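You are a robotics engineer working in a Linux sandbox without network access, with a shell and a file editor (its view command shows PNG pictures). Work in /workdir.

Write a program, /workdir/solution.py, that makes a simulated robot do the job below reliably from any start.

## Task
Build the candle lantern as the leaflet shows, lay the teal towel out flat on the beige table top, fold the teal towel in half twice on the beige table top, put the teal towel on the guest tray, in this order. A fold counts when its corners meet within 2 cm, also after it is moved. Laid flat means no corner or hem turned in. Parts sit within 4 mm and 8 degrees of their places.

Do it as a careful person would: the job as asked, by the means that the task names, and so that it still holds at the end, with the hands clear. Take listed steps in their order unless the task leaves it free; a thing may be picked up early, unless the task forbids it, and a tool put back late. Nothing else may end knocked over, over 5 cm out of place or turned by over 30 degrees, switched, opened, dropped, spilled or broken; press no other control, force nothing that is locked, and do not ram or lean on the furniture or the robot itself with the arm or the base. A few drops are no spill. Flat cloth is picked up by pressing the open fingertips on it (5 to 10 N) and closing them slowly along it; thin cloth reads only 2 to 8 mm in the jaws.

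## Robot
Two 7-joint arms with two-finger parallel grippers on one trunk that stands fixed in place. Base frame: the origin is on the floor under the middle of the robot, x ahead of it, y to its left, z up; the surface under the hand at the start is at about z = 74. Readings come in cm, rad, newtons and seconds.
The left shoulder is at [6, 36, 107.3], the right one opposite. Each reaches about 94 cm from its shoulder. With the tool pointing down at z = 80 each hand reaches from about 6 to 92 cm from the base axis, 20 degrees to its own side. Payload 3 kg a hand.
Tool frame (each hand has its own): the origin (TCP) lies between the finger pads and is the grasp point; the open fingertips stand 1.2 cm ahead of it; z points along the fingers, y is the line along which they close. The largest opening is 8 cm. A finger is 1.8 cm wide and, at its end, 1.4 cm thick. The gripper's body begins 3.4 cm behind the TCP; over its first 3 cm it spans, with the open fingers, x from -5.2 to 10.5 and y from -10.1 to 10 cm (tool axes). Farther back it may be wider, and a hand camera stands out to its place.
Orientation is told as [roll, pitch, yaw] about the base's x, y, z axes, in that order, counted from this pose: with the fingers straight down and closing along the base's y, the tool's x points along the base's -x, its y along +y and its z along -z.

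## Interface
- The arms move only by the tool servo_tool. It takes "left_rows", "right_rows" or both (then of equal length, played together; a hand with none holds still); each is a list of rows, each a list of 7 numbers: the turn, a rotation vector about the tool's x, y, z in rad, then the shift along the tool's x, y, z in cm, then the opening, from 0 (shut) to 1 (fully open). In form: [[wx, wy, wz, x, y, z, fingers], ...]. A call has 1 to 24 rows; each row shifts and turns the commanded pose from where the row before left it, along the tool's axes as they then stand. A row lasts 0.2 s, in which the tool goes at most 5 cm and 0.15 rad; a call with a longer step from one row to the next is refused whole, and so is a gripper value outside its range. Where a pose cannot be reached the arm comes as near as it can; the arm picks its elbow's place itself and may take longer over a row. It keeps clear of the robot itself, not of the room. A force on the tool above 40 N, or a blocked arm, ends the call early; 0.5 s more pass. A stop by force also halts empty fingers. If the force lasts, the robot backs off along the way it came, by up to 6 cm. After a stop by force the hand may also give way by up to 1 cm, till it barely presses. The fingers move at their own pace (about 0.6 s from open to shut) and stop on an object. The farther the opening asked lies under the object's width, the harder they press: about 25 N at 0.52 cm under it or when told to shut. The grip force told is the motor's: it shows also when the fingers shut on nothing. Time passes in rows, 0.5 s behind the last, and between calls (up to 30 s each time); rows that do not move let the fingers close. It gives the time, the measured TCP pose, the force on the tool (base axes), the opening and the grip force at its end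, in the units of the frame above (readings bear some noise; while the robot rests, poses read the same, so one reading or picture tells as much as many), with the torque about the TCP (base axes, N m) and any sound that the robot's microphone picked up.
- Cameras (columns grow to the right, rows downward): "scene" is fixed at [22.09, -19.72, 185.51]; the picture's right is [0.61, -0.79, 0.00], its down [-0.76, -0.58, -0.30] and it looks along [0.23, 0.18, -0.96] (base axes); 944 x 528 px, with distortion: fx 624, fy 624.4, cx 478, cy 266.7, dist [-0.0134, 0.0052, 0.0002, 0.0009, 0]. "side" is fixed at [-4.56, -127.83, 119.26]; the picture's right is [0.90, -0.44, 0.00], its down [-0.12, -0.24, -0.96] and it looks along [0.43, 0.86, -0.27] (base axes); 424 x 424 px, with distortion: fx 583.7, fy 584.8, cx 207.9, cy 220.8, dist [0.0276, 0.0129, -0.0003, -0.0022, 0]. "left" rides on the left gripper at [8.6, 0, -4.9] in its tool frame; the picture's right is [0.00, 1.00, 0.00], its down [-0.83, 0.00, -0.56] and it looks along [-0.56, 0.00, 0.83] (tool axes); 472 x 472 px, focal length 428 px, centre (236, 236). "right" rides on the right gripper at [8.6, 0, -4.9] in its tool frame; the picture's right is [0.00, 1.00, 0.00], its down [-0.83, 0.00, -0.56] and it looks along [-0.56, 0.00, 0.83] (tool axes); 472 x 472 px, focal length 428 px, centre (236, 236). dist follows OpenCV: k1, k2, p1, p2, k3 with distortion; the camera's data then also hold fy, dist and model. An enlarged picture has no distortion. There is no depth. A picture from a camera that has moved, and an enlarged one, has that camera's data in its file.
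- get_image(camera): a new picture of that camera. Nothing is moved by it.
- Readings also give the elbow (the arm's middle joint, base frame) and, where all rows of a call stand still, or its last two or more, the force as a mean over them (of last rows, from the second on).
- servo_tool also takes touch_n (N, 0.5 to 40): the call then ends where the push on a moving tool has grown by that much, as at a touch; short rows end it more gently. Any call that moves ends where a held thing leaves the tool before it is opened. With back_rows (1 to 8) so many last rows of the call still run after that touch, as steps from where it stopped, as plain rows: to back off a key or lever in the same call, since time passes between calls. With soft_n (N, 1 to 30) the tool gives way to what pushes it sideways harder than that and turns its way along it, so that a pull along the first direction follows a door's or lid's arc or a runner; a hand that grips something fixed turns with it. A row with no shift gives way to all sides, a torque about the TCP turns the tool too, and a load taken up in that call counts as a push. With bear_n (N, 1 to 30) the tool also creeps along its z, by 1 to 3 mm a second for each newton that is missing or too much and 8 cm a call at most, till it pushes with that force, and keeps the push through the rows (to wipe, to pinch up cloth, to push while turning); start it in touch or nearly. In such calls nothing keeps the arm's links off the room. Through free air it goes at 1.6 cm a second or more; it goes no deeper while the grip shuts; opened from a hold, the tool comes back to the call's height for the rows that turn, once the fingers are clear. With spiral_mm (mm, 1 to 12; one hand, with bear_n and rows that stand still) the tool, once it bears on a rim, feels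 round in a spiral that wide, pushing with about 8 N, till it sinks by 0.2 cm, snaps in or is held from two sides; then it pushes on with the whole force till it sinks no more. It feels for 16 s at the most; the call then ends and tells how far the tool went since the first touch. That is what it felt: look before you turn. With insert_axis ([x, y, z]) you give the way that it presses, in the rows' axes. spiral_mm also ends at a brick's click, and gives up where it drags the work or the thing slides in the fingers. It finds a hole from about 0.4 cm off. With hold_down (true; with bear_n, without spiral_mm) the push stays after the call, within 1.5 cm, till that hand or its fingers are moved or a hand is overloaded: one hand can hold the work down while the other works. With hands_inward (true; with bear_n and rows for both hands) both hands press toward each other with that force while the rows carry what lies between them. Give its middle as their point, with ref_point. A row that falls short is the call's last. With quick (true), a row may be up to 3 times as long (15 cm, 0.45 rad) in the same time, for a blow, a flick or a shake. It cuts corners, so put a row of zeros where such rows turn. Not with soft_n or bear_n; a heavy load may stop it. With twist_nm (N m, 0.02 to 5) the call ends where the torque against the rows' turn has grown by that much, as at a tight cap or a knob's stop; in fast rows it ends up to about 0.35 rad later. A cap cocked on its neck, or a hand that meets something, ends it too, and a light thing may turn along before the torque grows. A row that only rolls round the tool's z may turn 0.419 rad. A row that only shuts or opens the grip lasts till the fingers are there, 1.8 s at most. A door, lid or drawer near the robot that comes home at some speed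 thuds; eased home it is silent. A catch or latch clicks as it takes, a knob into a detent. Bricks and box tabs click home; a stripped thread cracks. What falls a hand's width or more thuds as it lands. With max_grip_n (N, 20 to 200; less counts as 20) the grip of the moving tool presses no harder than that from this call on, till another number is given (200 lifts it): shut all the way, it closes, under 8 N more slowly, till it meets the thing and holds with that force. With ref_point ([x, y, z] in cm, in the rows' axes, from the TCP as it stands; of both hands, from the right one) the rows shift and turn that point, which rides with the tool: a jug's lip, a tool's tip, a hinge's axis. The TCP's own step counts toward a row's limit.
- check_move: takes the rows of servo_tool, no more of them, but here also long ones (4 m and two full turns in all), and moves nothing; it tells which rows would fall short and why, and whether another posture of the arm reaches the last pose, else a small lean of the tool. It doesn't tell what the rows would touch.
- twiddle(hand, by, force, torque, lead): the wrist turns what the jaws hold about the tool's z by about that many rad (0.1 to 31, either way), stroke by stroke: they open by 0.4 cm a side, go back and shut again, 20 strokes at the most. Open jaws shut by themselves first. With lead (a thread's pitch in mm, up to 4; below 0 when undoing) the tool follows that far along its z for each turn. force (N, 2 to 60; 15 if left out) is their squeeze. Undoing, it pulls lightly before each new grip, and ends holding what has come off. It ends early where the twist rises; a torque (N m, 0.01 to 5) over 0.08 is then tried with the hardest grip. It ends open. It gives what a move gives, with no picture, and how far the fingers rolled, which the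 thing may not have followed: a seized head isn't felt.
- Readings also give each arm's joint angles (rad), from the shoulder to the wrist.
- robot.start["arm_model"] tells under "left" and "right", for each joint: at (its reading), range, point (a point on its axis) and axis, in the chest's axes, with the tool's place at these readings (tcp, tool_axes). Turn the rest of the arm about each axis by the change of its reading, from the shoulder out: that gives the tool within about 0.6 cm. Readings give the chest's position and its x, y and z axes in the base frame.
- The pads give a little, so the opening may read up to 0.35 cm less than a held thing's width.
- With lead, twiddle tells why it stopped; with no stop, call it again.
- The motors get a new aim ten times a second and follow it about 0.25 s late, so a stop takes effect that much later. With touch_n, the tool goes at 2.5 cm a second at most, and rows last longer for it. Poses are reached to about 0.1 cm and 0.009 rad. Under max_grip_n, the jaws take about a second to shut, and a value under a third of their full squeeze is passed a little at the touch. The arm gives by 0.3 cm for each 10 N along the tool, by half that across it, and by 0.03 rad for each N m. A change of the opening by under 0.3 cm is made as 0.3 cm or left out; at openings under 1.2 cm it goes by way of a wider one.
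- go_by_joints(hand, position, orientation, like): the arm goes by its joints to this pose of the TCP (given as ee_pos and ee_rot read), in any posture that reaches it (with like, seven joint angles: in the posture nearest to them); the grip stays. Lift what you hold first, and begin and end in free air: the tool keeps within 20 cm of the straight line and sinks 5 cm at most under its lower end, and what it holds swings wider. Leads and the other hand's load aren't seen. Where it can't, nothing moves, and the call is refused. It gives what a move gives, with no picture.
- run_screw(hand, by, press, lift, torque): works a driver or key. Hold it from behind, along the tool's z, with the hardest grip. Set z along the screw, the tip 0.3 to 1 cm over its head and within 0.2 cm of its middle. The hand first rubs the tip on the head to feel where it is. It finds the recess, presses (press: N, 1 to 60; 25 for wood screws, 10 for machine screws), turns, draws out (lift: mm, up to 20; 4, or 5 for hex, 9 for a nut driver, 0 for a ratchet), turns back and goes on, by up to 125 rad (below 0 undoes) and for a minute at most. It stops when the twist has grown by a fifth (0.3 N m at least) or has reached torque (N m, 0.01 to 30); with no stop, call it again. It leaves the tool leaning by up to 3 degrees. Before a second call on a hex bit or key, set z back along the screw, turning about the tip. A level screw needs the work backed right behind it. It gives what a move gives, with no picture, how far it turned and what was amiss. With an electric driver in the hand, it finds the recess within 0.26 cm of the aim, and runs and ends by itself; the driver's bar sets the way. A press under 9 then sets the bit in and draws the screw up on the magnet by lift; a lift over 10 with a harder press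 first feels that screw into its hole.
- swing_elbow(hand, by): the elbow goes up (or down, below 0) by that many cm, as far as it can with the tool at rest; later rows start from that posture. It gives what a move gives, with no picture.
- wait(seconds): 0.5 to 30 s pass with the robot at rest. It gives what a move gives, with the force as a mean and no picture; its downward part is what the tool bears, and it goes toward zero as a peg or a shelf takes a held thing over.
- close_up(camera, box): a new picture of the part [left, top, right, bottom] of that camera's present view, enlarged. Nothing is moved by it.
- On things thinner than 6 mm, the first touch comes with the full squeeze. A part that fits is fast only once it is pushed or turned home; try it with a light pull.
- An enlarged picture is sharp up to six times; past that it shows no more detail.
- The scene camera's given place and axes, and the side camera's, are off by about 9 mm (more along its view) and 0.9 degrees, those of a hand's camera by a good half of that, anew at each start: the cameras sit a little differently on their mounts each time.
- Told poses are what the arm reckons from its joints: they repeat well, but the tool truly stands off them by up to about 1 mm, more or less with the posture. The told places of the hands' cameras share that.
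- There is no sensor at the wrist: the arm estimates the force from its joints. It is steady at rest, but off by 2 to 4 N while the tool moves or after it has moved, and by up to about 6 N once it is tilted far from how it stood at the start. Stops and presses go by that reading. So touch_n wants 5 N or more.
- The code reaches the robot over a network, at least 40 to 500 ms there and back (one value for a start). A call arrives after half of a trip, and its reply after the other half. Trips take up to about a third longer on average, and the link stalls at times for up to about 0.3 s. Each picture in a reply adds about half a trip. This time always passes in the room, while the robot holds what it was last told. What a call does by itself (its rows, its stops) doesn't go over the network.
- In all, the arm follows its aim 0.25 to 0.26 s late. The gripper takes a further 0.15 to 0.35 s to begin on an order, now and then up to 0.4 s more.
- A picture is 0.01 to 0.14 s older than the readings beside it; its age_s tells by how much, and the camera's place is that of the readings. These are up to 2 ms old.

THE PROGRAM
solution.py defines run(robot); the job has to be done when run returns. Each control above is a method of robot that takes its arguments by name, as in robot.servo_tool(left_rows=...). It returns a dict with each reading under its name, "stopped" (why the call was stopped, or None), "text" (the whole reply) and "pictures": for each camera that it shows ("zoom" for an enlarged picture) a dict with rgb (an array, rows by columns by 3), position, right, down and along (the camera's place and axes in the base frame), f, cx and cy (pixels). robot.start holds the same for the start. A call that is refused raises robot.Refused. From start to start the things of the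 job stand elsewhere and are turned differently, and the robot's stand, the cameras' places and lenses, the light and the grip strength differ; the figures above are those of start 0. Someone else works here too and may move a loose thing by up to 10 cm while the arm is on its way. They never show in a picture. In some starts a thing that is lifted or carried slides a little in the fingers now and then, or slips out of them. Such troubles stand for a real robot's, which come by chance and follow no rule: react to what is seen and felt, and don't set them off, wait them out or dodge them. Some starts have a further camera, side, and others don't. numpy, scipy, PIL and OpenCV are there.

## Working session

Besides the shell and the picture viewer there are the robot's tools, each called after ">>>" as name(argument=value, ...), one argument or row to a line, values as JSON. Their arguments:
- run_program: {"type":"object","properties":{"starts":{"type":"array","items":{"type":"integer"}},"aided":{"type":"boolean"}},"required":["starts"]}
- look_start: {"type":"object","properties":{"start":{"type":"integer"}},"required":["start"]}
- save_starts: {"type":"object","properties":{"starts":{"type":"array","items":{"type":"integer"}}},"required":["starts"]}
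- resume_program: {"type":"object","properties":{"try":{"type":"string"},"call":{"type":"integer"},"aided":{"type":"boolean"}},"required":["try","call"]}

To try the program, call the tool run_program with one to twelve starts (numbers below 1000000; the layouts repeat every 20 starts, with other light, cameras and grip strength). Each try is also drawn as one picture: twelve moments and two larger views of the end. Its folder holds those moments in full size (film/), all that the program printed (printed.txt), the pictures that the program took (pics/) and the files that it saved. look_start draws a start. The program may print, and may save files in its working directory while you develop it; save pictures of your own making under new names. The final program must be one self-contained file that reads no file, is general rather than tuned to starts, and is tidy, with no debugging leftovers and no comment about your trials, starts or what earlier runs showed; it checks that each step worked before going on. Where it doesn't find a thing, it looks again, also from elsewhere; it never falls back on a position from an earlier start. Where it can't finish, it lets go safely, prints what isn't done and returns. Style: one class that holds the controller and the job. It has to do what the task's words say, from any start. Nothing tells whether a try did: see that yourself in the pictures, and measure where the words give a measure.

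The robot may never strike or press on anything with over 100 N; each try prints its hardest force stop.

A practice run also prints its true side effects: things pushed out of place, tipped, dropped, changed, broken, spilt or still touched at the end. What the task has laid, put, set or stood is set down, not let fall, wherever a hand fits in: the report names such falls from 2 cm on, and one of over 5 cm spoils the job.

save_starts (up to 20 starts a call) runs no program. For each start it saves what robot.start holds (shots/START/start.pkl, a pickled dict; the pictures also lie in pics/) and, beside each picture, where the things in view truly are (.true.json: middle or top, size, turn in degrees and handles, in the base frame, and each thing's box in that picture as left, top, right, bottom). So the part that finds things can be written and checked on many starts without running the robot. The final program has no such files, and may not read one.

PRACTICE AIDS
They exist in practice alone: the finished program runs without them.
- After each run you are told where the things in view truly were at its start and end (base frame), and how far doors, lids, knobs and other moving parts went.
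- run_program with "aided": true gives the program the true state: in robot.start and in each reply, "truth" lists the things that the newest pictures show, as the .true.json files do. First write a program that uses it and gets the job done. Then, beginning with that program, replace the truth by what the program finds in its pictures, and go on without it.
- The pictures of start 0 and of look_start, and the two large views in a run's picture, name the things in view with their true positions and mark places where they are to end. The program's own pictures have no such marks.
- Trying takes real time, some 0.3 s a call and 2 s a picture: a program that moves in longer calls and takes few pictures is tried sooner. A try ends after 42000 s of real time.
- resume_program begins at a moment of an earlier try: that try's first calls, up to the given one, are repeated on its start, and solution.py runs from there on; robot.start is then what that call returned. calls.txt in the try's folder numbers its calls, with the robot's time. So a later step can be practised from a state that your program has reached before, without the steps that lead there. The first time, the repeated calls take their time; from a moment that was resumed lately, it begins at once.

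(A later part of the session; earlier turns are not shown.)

```bash
cd /workdir; ls; cmp solution.py src/main.py && echo same; wc -l src/main.py
```

```text
__pycache__
dev
lab
off
pics
runs
shots
solution.py
src
start0
tools
v
same
1398 src/main.py
```

```bash
cd /workdir; sed -n 1,480p src/main.py
```

```text
"""Builds the candle lantern, lays the teal towel flat, folds it twice and puts it on the guest tray.

Lengths are in cm and angles in rad, in the robot's base frame. Things are found with the two hand
cameras. A step that goes wrong raises RuntimeError; the job then looks again and repeats the step.
"""
import itertools
import math
from types import SimpleNamespace as Record

import cv2
import numpy as np
from scipy import ndimage
from scipy.optimize import least_squares
from scipy.spatial.transform import Rotation

HANDS = ("left", "right")
SIDE = {"left": 1, "right": -1}
OTHER = {"left": "right", "right": "left"}
OPEN = 8.0
TABLE = 74.0
PATIENCE = 2400                                 # seconds after which the towel is not spread anew
CELL = 0.2                                      # grid of the maps of the table
GRID_X, GRID_Y = np.arange(14, 104, CELL), np.arange(-76, 76, CELL)

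# In the leaflet's order. Heights count from the part's foot, but seat and lip (the highest thing
# that the foot must pass on its way in) count from the table. clarity is the least score of its rim;
# hue is how much bluer than the wood a part looks that may fall over.
PARTS = {
    "cup": Record(radii=(2.9, 2.65), height=2.2, grip=2.3, seat=0.6, lip=1.6, clarity=0.5, hue=None),
    "candle": Record(radii=(1.85,), height=5.2, grip=4.2, seat=1.0, lip=2.8, clarity=0.52, hue=0.25),
    "chimney": Record(radii=(2.6, 2.37), height=8.4, grip=6.6, seat=0.95, lip=6.5, clarity=0.45, hue=-0.45),
}
POCKET = Record(radii=(2.975,), height=1.55)
TRAY = Record(length=35.0, width=22.0, height=2.2, floor=0.6, pocket=13.5, bay=-3.5, bay_size=(26.5, 20.6))
LEAFLET = Record(width=42.0, height=26.5, depth=19.3, lean=0.49)
TOWEL = Record(length=44.6, width=29.5, thick=0.55)


def vec(*values):
    return np.array(values, float)


def unit(v):
    return v / (np.linalg.norm(v) + 1e-9)


def across(v):
    return vec(-v[1], v[0])


def heading(v):
    return math.atan2(v[1], v[0])


def wrap(angle):
    return (angle + math.pi) % (2 * math.pi) - math.pi


def above(xy, height):
    return vec(xy[0], xy[1], TABLE + height)


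def attitude(yaw=0.0, pitch=0.0, roll=0.0):
    """The tool's axes, as columns, for an orientation as the robot tells it."""
    return Rotation.from_euler("xyz", [roll, pitch, yaw]).as_matrix() @ np.diag([-1.0, 1.0, -1.0])


def tilted(axes, way, angle):
    """The axes turned so that the wrist leans by that angle toward a level direction."""
    return Rotation.from_rotvec(angle * vec(*across(way), 0)).as_matrix() @ axes


def on_tips(point, axes, opening=None):
    """The pose that has the middle of the fingertips at a point."""
    return point - 1.2 * axes[:, 2], axes, opening


def yaw_of(axes):
    return wrap(heading(axes[:, 1]) - math.pi / 2)


def lattice(*ranges):
    return np.stack(np.meshgrid(*ranges, indexing="ij"), -1).reshape(-1, len(ranges))


def largest(mask):
    labels, count = ndimage.label(mask)
    return labels == 1 + np.argmax(np.bincount(labels.ravel())[1:]) if count else mask


def cells(mask):
    return np.argwhere(mask) * CELL + (GRID_X[0], GRID_Y[0])


def is_teal(red, blue):
    return (red + blue / 2 < -0.15) & (red < -0.2)


def rectangle(points):
    """The smallest rectangle round the points: its middle, length, width and long axis."""
    middle, (length, width), angle = cv2.minAreaRect(points.astype(np.float32))
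    axis = vec(math.cos(math.radians(angle)), math.sin(math.radians(angle)))
    if length < width:
        length, width, axis = width, length, across(axis)
    return Record(middle=vec(*middle), length=length + CELL, width=width + CELL, axis=axis)


# Points on the open fingers, and on the gripper's body, camera and wrist, in tool axes.
FINGERS = lattice([-0.9, 0.9], [-5.4, 5.4], [1.2, -1])
HULL = np.vstack([
    lattice(np.linspace(-5.2, 4, 5), np.linspace(-10.2, 10.2, 9), [-3.4, -7, -11]),
    lattice(np.linspace(6, 11, 3), [-3.5, 0, 3.5], [-3.4, -7, -11]),
    lattice([-7, 0, 7], [-7, 0, 7], [-16, -22, -28]),
])


class Job:
    def __init__(self, robot):
        self.robot = robot
        self.state = {}
        self.pose = {}
        self.opening = dict.fromkeys(HANDS, OPEN)
        self.mount = {hand: np.zeros(6) for hand in HANDS}    # how far each camera sits off its told place
        self.wood = {}                                        # the table's colour in each camera
        self.places = {}                                      # where the foot of each lantern part is
        self.last_seen = {}
        self.mirages = []                                     # places where a part seemed to be but was not
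        self.held = dict.fromkeys(HANDS)
        self.clutter = None                                   # points of the table that are taken otherwise
        self.tray = self.pocket = self.leaflet = None
        self.near = self.wall = None                          # the table's near and left edges
        self.note(robot.start)

    # ------------------------------------------------------------------ moving

    def note(self, reply):
        self.state.update(reply)
        for hand in HANDS:
            roll, pitch, yaw = self.state[hand + "_ee_rot"]
            self.pose[hand] = (vec(*self.state[hand + "_ee_pos"]), attitude(yaw, pitch, roll))

    def at(self, hand):
        return self.pose[hand][0]

    def gap(self, hand):
        return self.state[hand + "_finger_gap"]

    def play(self, steps, **options):
        """Plays each hand's list of (position, axes, opening), a row each; returns why it stopped."""
        count = len(next(iter(steps.values())))
        before = dict(self.pose)
        for first in range(0, count, 24):
            rows = {}
            for hand, poses in steps.items():
                rows[hand + "_rows"] = []
                for position, axes, opening in poses[first:first + 24]:
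                    old_position, old_axes = before[hand]
                    turn = Rotation.from_matrix(old_axes.T @ axes).as_rotvec()
                    shift = old_axes.T @ (position - old_position)
                    rows[hand + "_rows"].append([*turn.tolist(), *shift.tolist(), float(opening / OPEN)])
                    before[hand], self.opening[hand] = (position, axes), opening
            reply = self.robot.servo_tool(**rows, **options)
            self.note(reply)
            if reply["stopped"]:
                return reply["stopped"]
        return None

    def move(self, paths, speed=4.6, **options):
        """Takes each hand through its waypoints (position, axes, opening); what is left out stays.

        speed is in cm a row. With touch_n it returns whether the hand touched something.
        """
        if "left" in paths and self.wall and self.state["left_elbow"][1] > max(39, self.wall - 15):
            self.raise_elbow()
        keys = [{hand: (*self.pose[hand], self.opening[hand]) for hand in paths}]
        for index in range(max(map(len, paths.values()))):
            key = {}
            for hand, path in paths.items():
                given = path[index] if index < len(path) else ()
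                key[hand] = tuple(old if new is None else new
                                  for old, new in itertools.zip_longest(keys[-1][hand], given))
            keys.append(key)
        spans = [max(max(np.linalg.norm(b[hand][0] - a[hand][0]) / speed,
                         Rotation.from_matrix(a[hand][1].T @ b[hand][1]).magnitude() / 0.14, 1e-3)
                     for hand in paths) for a, b in zip(keys, keys[1:])]
        marks = np.r_[0, np.cumsum(spans)]
        weights = np.ones(math.ceil(marks[-1] + 1))
        weights[[0, -1]] = 0.5
        steps = {hand: [] for hand in paths}
        for mark in np.cumsum(weights) / weights.sum() * marks[-1]:
            index = int(np.clip(np.searchsorted(marks, mark) - 1, 0, len(spans) - 1))
            share = (mark - marks[index]) / spans[index]
            for hand in paths:
                (start, axes, _), (end, end_axes, opening) = keys[index][hand], keys[index + 1][hand]
                turn = Rotation.from_rotvec(Rotation.from_matrix(axes.T @ end_axes).as_rotvec() * share)
                steps[hand].append((start + (end - start) * share, axes @ turn.as_matrix(), opening))
        stopped = self.play(steps, **options)
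        if stopped and "as was asked" not in stopped:
            raise RuntimeError(stopped)
        return bool(stopped)

    def raise_elbow(self):
        """Brings the left elbow back over its shoulder, away from the wall."""
        try:
            self.note(self.robot.swing_elbow(hand="left", by=15))
        except self.robot.Refused:
            pass

    def over(self, hand, z):
        """The point over a hand at least so high; farther from the shoulder where the arm cannot fold so tightly."""
        position, axes = self.pose[hand]
        arm, by = (position - 20.7 * axes[:, 2])[:2] - (6, 36 * SIDE[hand]), max(0, z - position[2])
        return position + (*(unit(arm) * np.clip(2 * (32.5 - np.linalg.norm(arm)), 0, by)), by)

    def rise(self, hands, by, speed=3.0):
        self.move({hand: [(self.over(hand, self.at(hand)[2] + by),)] for hand in hands}, speed)

    def travel(self, goals, height=20.0):
        """Takes each hand to its (position, axes, opening), going up before it goes across."""
        self.move({hand: [(self.over(hand, min(TABLE + height, goal[0][2])),), goal] for hand, goal in goals.items()})

    def fingers(self, hands, openings, **options):
        return self.play({hand: [(*self.pose[hand], opening) for opening in openings] for hand in hands}, **options)

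    def park(self, hand):
        """Lifts a hand out of the way and gives its arm a plain posture, the elbow over the shoulder."""
        home = vec(58, min(self.wall - 15, 42) if hand == "left" else -38, TABLE + 44)
        if hand == "left" and self.at(hand)[0] < 46:
            self.travel({hand: (vec(54, self.at(hand)[1] + 4, max(self.at(hand)[2], TABLE + 18)),)}, 13)
        if np.linalg.norm(self.at(hand) - home) > 2:
            self.travel({hand: (home, attitude(), OPEN)})
        if abs(self.state[hand + "_joint angles"][2]) > 0.3:
            swing = -SIDE[hand] * heading(home[:2] - (6, 36 * SIDE[hand]))
            try:
                self.note(self.robot.go_by_joints(hand=hand, position=home.tolist(), orientation=[0, 0, 0],
                                                  like=[swing, -0.1, 0, 2.1, 0, 1.1, swing]))
            except self.robot.Refused:
                pass

    @staticmethod
    def strain(hand, position, axes):
        """How far a pose lies outside what the arm reaches with ease; 0 inside."""
        shoulder, forward = vec(6, 36 * SIDE[hand], 107.3), axes[:, 2]
        arm = position - 20.7 * forward - shoulder
        reach = np.linalg.norm(arm - 8.8 * unit(arm - (arm @ forward) * forward))
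        roll = wrap(SIDE[hand] * (yaw_of(axes) - heading(arm)) + 0.8)
        return max(0, 23 - reach, reach - 70.5, -SIDE[hand] * position[1] - 23) + 10 * max(0, abs(roll) - 2.6)

    def room(self, position, axes, ignore=None):
        """The least distance between the open gripper at a pose and the things round it."""
        points = position + np.vstack([FINGERS, HULL]) @ axes.T
        xy, height = points[:, :2], points[:, 2] - TABLE
        gaps = [height[len(FINGERS):] + 0.5, self.wall - points[:, 1],
                np.maximum(np.linalg.norm(xy - self.pocket[:2], axis=1) - 4, height - 10)]
        for name, foot in self.places.items():
            if name != ignore:
                gaps.append(np.maximum(np.linalg.norm(xy - foot[:2], axis=1) - PARTS[name].radii[0] - 0.7,
                                       points[:, 2] - foot[2] - PARTS[name].height + 0.7))
        along, side = np.abs((xy - self.tray.middle) @ np.c_[self.tray.axis, across(self.tray.axis)]).T
        gaps.append(np.max([along - TRAY.length / 2, side - TRAY.width / 2, height - TRAY.height + 0.7], 0))
        depth, side = ((xy - self.leaflet.foot) @ np.c_[self.leaflet.back, across(self.leaflet.back)]).T
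        gaps.append(np.max([np.abs(side) - LEAFLET.width / 2, depth - LEAFLET.depth, height - LEAFLET.height,
                            height * math.sin(LEAFLET.lean) - depth * math.cos(LEAFLET.lean)], 0))
        return min(map(np.min, gaps))

    def stance(self, hand, position, yaws, pitches=(0, 0.15, -0.15, 0.3, 0.45), ignore=None):
        """The best axes for working at a position; yaws maps each allowed yaw to what it costs."""
        choices = []
        for (yaw, cost), pitch in itertools.product(yaws.items(), pitches):
            axes = attitude(yaw, pitch)
            room = self.room(position, axes, ignore)
            fault = self.strain(hand, position, axes) + 10 * max(0, 0.8 - room)
            cost += 2 * (abs(pitch) + fault + max(0, 2 - room))
            choices.append(Record(cost=cost, fault=fault, axes=axes, yaw=yaw, pitch=pitch))
        return min(choices, key=lambda choice: choice.cost)

    @staticmethod
    def viewpoint(target, height, pitch, yaw=0.0):
        """The open hand's pose from which its camera, so high over a point, has that point in the middle."""
        axes = attitude(yaw, pitch)
        sight = axes @ (-0.561, 0, 0.828)
        return target + sight * height / sight[2] - axes @ (8.6, 0, -4.9), axes, OPEN

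    def overlook(self, hand, spot, height, pitch):
        """A viewpoint over a spot on the table; a lower and more slanting one where the arm needs it."""
        poses = [self.viewpoint(above(spot, 0), height - 20 * less, pitch - less) for less in np.arange(0, 0.55, 0.1)]
        for position, _, _ in poses:
            position[1] = SIDE[hand] * max(SIDE[hand] * position[1], -14)
        return min(poses, key=lambda pose: self.strain(hand, pose[0] + (2, 0, 1), pose[1]))

    # ------------------------------------------------------------------ seeing

    def look(self, hand):
        """A picture with its colour gradients, its colours relative to the wood, and where no finger is."""
        picture = self.robot.get_image(camera=hand)["pictures"][hand]
        rgb = picture["rgb"].astype(np.float32)
        red, green, blue = cv2.split(np.log(cv2.GaussianBlur(rgb, (0, 0), 0.9) + 8))
        tint = np.dstack([red - green, blue - green, green])
        if hand not in self.wood:
            self.wood[hand] = np.median(tint[(tint[..., 0] > 0.05) & (tint[..., 1] < -0.2)
                                             & (green >= np.median(green))], 0)
        smooth = np.log(cv2.GaussianBlur(rgb, (0, 0), 1.2) + 20)
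        free = np.ones(green.shape, np.float32)
        slot = int(max(0, 18 * self.gap(hand) - 25))
        free[355:, :236 - slot] = free[355:, 236 + slot:] = 0
        return Record(hand=hand, picture=picture, tint=tint - self.wood[hand], free=free,
                      slopes=[cv2.Sobel(smooth, -1, dx, 1 - dx, scale=0.125) for dx in (1, 0)])

    def in_camera(self, view, points, mount=None):
        """Points of the base frame in the camera's own axes."""
        mount = self.mount[view.hand] if mount is None else mount
        axes = np.array([view.picture[name] for name in ("right", "down", "along")], float)
        origin = view.picture["position"] + mount[:3] @ axes
        return (points - origin) @ (Rotation.from_rotvec(mount[3:]).as_matrix() @ axes).T

    def pixels(self, view, points):
        local = self.in_camera(view, points)
        centre = view.picture["cx"], view.picture["cy"]
        return (view.picture["f"] * local[..., :2] / np.maximum(local[..., 2:], 1) + centre).astype(np.float32)

    def chart(self, view, height):
        """A view as a map of the level plane at that height: three layers of colour, and where it saw."""
        pixels = self.pixels(view, lattice(GRID_X, GRID_Y, [TABLE + height])).reshape(len(GRID_X), -1, 2)
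        seen = cv2.remap(view.free, pixels, None, cv2.INTER_LINEAR) > 0.99
        return *cv2.split(cv2.remap(view.tint, pixels, None, cv2.INTER_LINEAR)), seen

    def edge_scores(self, view, centres, points, tangents):
        """How clearly the view shows an outline, given by points and their tangents, at each centre; 0 to 1."""
        scores = []
        for batch in np.array_split(centres, 1 + len(centres) // 5000):
            pixels = self.pixels(view, batch[:, None] + points)
            way = self.pixels(view, batch[:, None] + points + 0.02 * tangents) - pixels
            way /= np.linalg.norm(way, axis=-1, keepdims=True) + 1e-9
            slope_u, slope_v = (cv2.remap(slope, pixels, None, cv2.INTER_LINEAR) for slope in view.slopes)
            edge = np.maximum(0, np.linalg.norm(slope_u * way[..., 1:] - slope_v * way[..., :1], axis=-1)
                              - np.linalg.norm(slope_u * way[..., :1] + slope_v * way[..., 1:], axis=-1))
            scores.append((edge / (edge + 0.025)).mean(1))
        return np.concatenate(scores)

    def ring_scores(self, view, radii, centres, angles):
        """The edge scores of level circles of these radii round each centre."""
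        ring = np.vstack([radius * np.c_[np.cos(angles), np.sin(angles), 0 * angles] for radius in radii])
        return self.edge_scores(view, centres, ring, np.cross((0, 0, 1), ring))

    def fallen_scores(self, view, part, centres, angle):
        """The edge scores of a part that lies on its side at each centre, its axis at that angle."""
        axis, arc = vec(math.cos(angle), math.sin(angle), 0), np.linspace(0.3, math.pi - 0.3, 10)
        side = part.radii[0] * unit(np.cross(axis, centres.mean(0) - view.picture["position"]))
        rim = np.outer(np.cos(arc), side) + np.outer(np.sin(arc), np.cross(axis, side))
        flank = np.outer(np.linspace(-0.45, 0.45, 10) * part.height, axis)
        points = np.vstack([rim + part.height / 2 * axis, rim - part.height / 2 * axis, flank + side, flank - side])
        return self.edge_scores(view, centres, points, np.vstack([np.cross(axis, rim)] * 2 + [axis] * 20))

    def fit_ring(self, view, radii, guess, span, depth=0.0, angles=np.linspace(0, 2 * math.pi, 48, endpoint=False)):
        """The centre of the best ring within span of a guess (and depth along the sight), and its score."""
        step = 0.1
        for _ in range(3):
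            ways = np.array([(1, 0, 0), (0, 1, 0), 3 * unit(guess - view.picture["position"])])
            counts = [round(size / step) for size in (span, span, depth / 3)]
            centres = guess + step * lattice(*(np.arange(-count, count + 1) for count in counts)) @ ways
            scores = self.ring_scores(view, radii, centres, angles)
            guess, span, depth, step = centres[scores.argmax()], step, min(depth, 3 * step), step / 3
        return guess, scores.max()

    def calibrate(self, hand, radii, centre, views):
        """Finds how the camera sits on its mount from views of one ring at a known height."""
        sightings = []
        for view in views:
            seen, score = self.fit_ring(view, radii, centre, 2.2, 3.0)
            if score > 0.4:
                sightings.append((view, self.in_camera(view, seen)))

        def misfit(unknowns):
            parts = [unknowns[:3] / (0.4, 0.4, 0.8), unknowns[3:6] / 0.006]
            for view, seen in sightings:
                local = self.in_camera(view, vec(*unknowns[6:], centre[2]), unknowns[:6])
                parts.append((local[:2] - seen[:2] * local[2] / seen[2]) / (0.01 + 0.001 * seen[2]))
                parts.append([(local[2] - seen[2]) / (0.05 + 0.0006 * seen[2] ** 2)])
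            return np.concatenate(parts)

        if len(sightings) < 3:
            return False
        fit = least_squares(misfit, np.r_[np.zeros(6), centre[:2]], x_scale=[1, 1, 1, 0.02, 0.02, 0.02, 1, 1])
        if np.abs(fit.fun).max() > 5:
            return False
        self.mount[hand] = fit.x[:6]
        return True

    def views_from(self, hand, poses):
        for pose in poses:
            self.travel({hand: pose})
            yield self.look(hand)

    def look_down(self, hand, target, height):
        """A close view of a point, from straight above if the arm can manage that."""
        poses = [self.viewpoint(target, height, pitch, -SIDE[hand] * yaw)
                 for pitch in (0.58, 0.3) for yaw in (0, 0.8, 1.6)]
        self.travel({hand: min(poses, key=lambda pose: self.strain(hand, *pose[:2])
                               + max(0, 3 - self.room(*pose[:2])))})
        return self.look(hand)

    def find_tray(self):
        """Finds the dark tray and the pocket at its far end; returns the view that showed them."""
        spots = [(55, -40), (50, -50), (62, -30), (48, -25), (66, -48)]
        if self.tray:
            spots.insert(0, self.tray.middle)
        for view in self.views_from("right", [self.overlook("right", spot, 55, 0.3) for spot in spots]):
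            red, blue, light, seen = self.chart(view, TRAY.height)
            dark = ndimage.binary_closing(seen & (red + blue > 0.13) & (red > 0) & (light < -0.35), iterations=2)
            dark = largest(ndimage.binary_opening(ndimage.binary_fill_holes(dark), iterations=3))
            if not dark.any():
                continue
            tray = rectangle(cells(dark))
            if abs(tray.length - TRAY.length) < 2.5 and abs(tray.width - TRAY.width) < 2.5:
                tray.axis *= np.sign(tray.axis[0])
                self.tray = tray
                self.pocket = above(tray.middle + TRAY.pocket * tray.axis, POCKET.height)
                return view
        raise RuntimeError("the tray was not found")

    def find_edges(self, views):
        """Finds the table's near and left edges, where the wood gives way to grey."""
        greys = []
        for view in views:
            red, blue, _, seen = self.chart(view, 0)
            greys.append(np.ma.masked_array(blue - red, ~seen))
        grey = np.ma.mean(np.ma.stack(greys), 0)

        def edge(band, axis, places, outward):
            profile = np.where(band.count(axis) > 25, np.ma.median(band, axis).filled(0), np.nan)
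            shown = ~np.isnan(profile)
            wood = largest(ndimage.binary_closing(shown & (np.nan_to_num(profile) < 0.09), iterations=3))
            return outward * np.max(outward * places[wood])

        self.near = edge(grey[:, GRID_Y > self.tray.middle[1] + 15], 1, GRID_X, -1)
        self.wall = edge(grey[(GRID_X > self.near + 2) & (GRID_X < self.near + 32)], 0, GRID_Y, 1)

    def find_leaflet(self, views, least):
        """Finds the foot of the standing leaflet: a line with wood before it and paper behind it."""
        votes = 0
        for view in views:
            red, blue, _, seen = self.chart(view, 0)
            paper = (blue - red > 0.3) & (red + blue / 2 > -0.12)
            votes = votes + seen * (1.0 * paper - (np.abs(blue - red) < 0.12))
        votes = np.sign(votes).astype(np.float32)[::2, ::2]
        offsets = lattice(*[np.arange(-65, 66) * 2 * CELL] * 2)
        best = (0, None, None)
        for angle in np.radians(np.arange(-30, 31, 1.5)):
            back = vec(math.cos(angle), math.sin(angle))
            depth, side = offsets @ back, np.abs(offsets @ across(back)) - LEAFLET.width / 2
            inside = (depth > 0) & (depth < 2) & (side < 0)
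            kernel = (2.0 * inside - ((np.abs(depth) < 2) & (side < 3))).reshape(131, 131)
            scores = cv2.filter2D(votes, -1, kernel / np.abs(kernel).sum(), borderType=cv2.BORDER_CONSTANT)
            row, column = np.unravel_index(scores.argmax(), scores.shape)
            if scores.max() > best[0]:
                best = scores.max(), vec(GRID_X[2 * row], GRID_Y[2 * column]), back
        if best[0] > least:
            self.leaflet = Record(foot=best[1], back=best[2])

    def barred(self, ground):
        """Which of these places hold no loose part: those under the leaflet, in the pocket or seen to be empty."""
        depth, side = ((ground - self.leaflet.foot) @ np.c_[self.leaflet.back, across(self.leaflet.back)]).T
        barred = ((np.linalg.norm(ground - self.pocket[:2], axis=1) < 5)
                  | ((depth > -2) & (np.abs(side) < LEAFLET.width / 2 + 1)))
        for place in self.mirages:
            barred |= np.linalg.norm(ground - place[:2], axis=1) < 1
        return barred

    def find_parts(self, names, views):
        """Finds standing parts by their rims, which agree between the views only at the right height."""
        ground = lattice(np.arange(self.near + 1, self.near + 58, 0.3), np.arange(-62, self.wall, 0.3))
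        shape = (len(np.unique(ground[:, 0])), -1)
        angles = np.linspace(0, 2 * math.pi, 20, endpoint=False)
        found = {}
        for name in names:
            part = PARTS[name]
            centres = np.c_[ground, np.full(len(ground), TABLE + part.height)]
            total, count = np.zeros(len(ground)), np.zeros(len(ground))
            for view in views:
                inner = ndimage.minimum_filter(view.free, 41, mode="constant")
```

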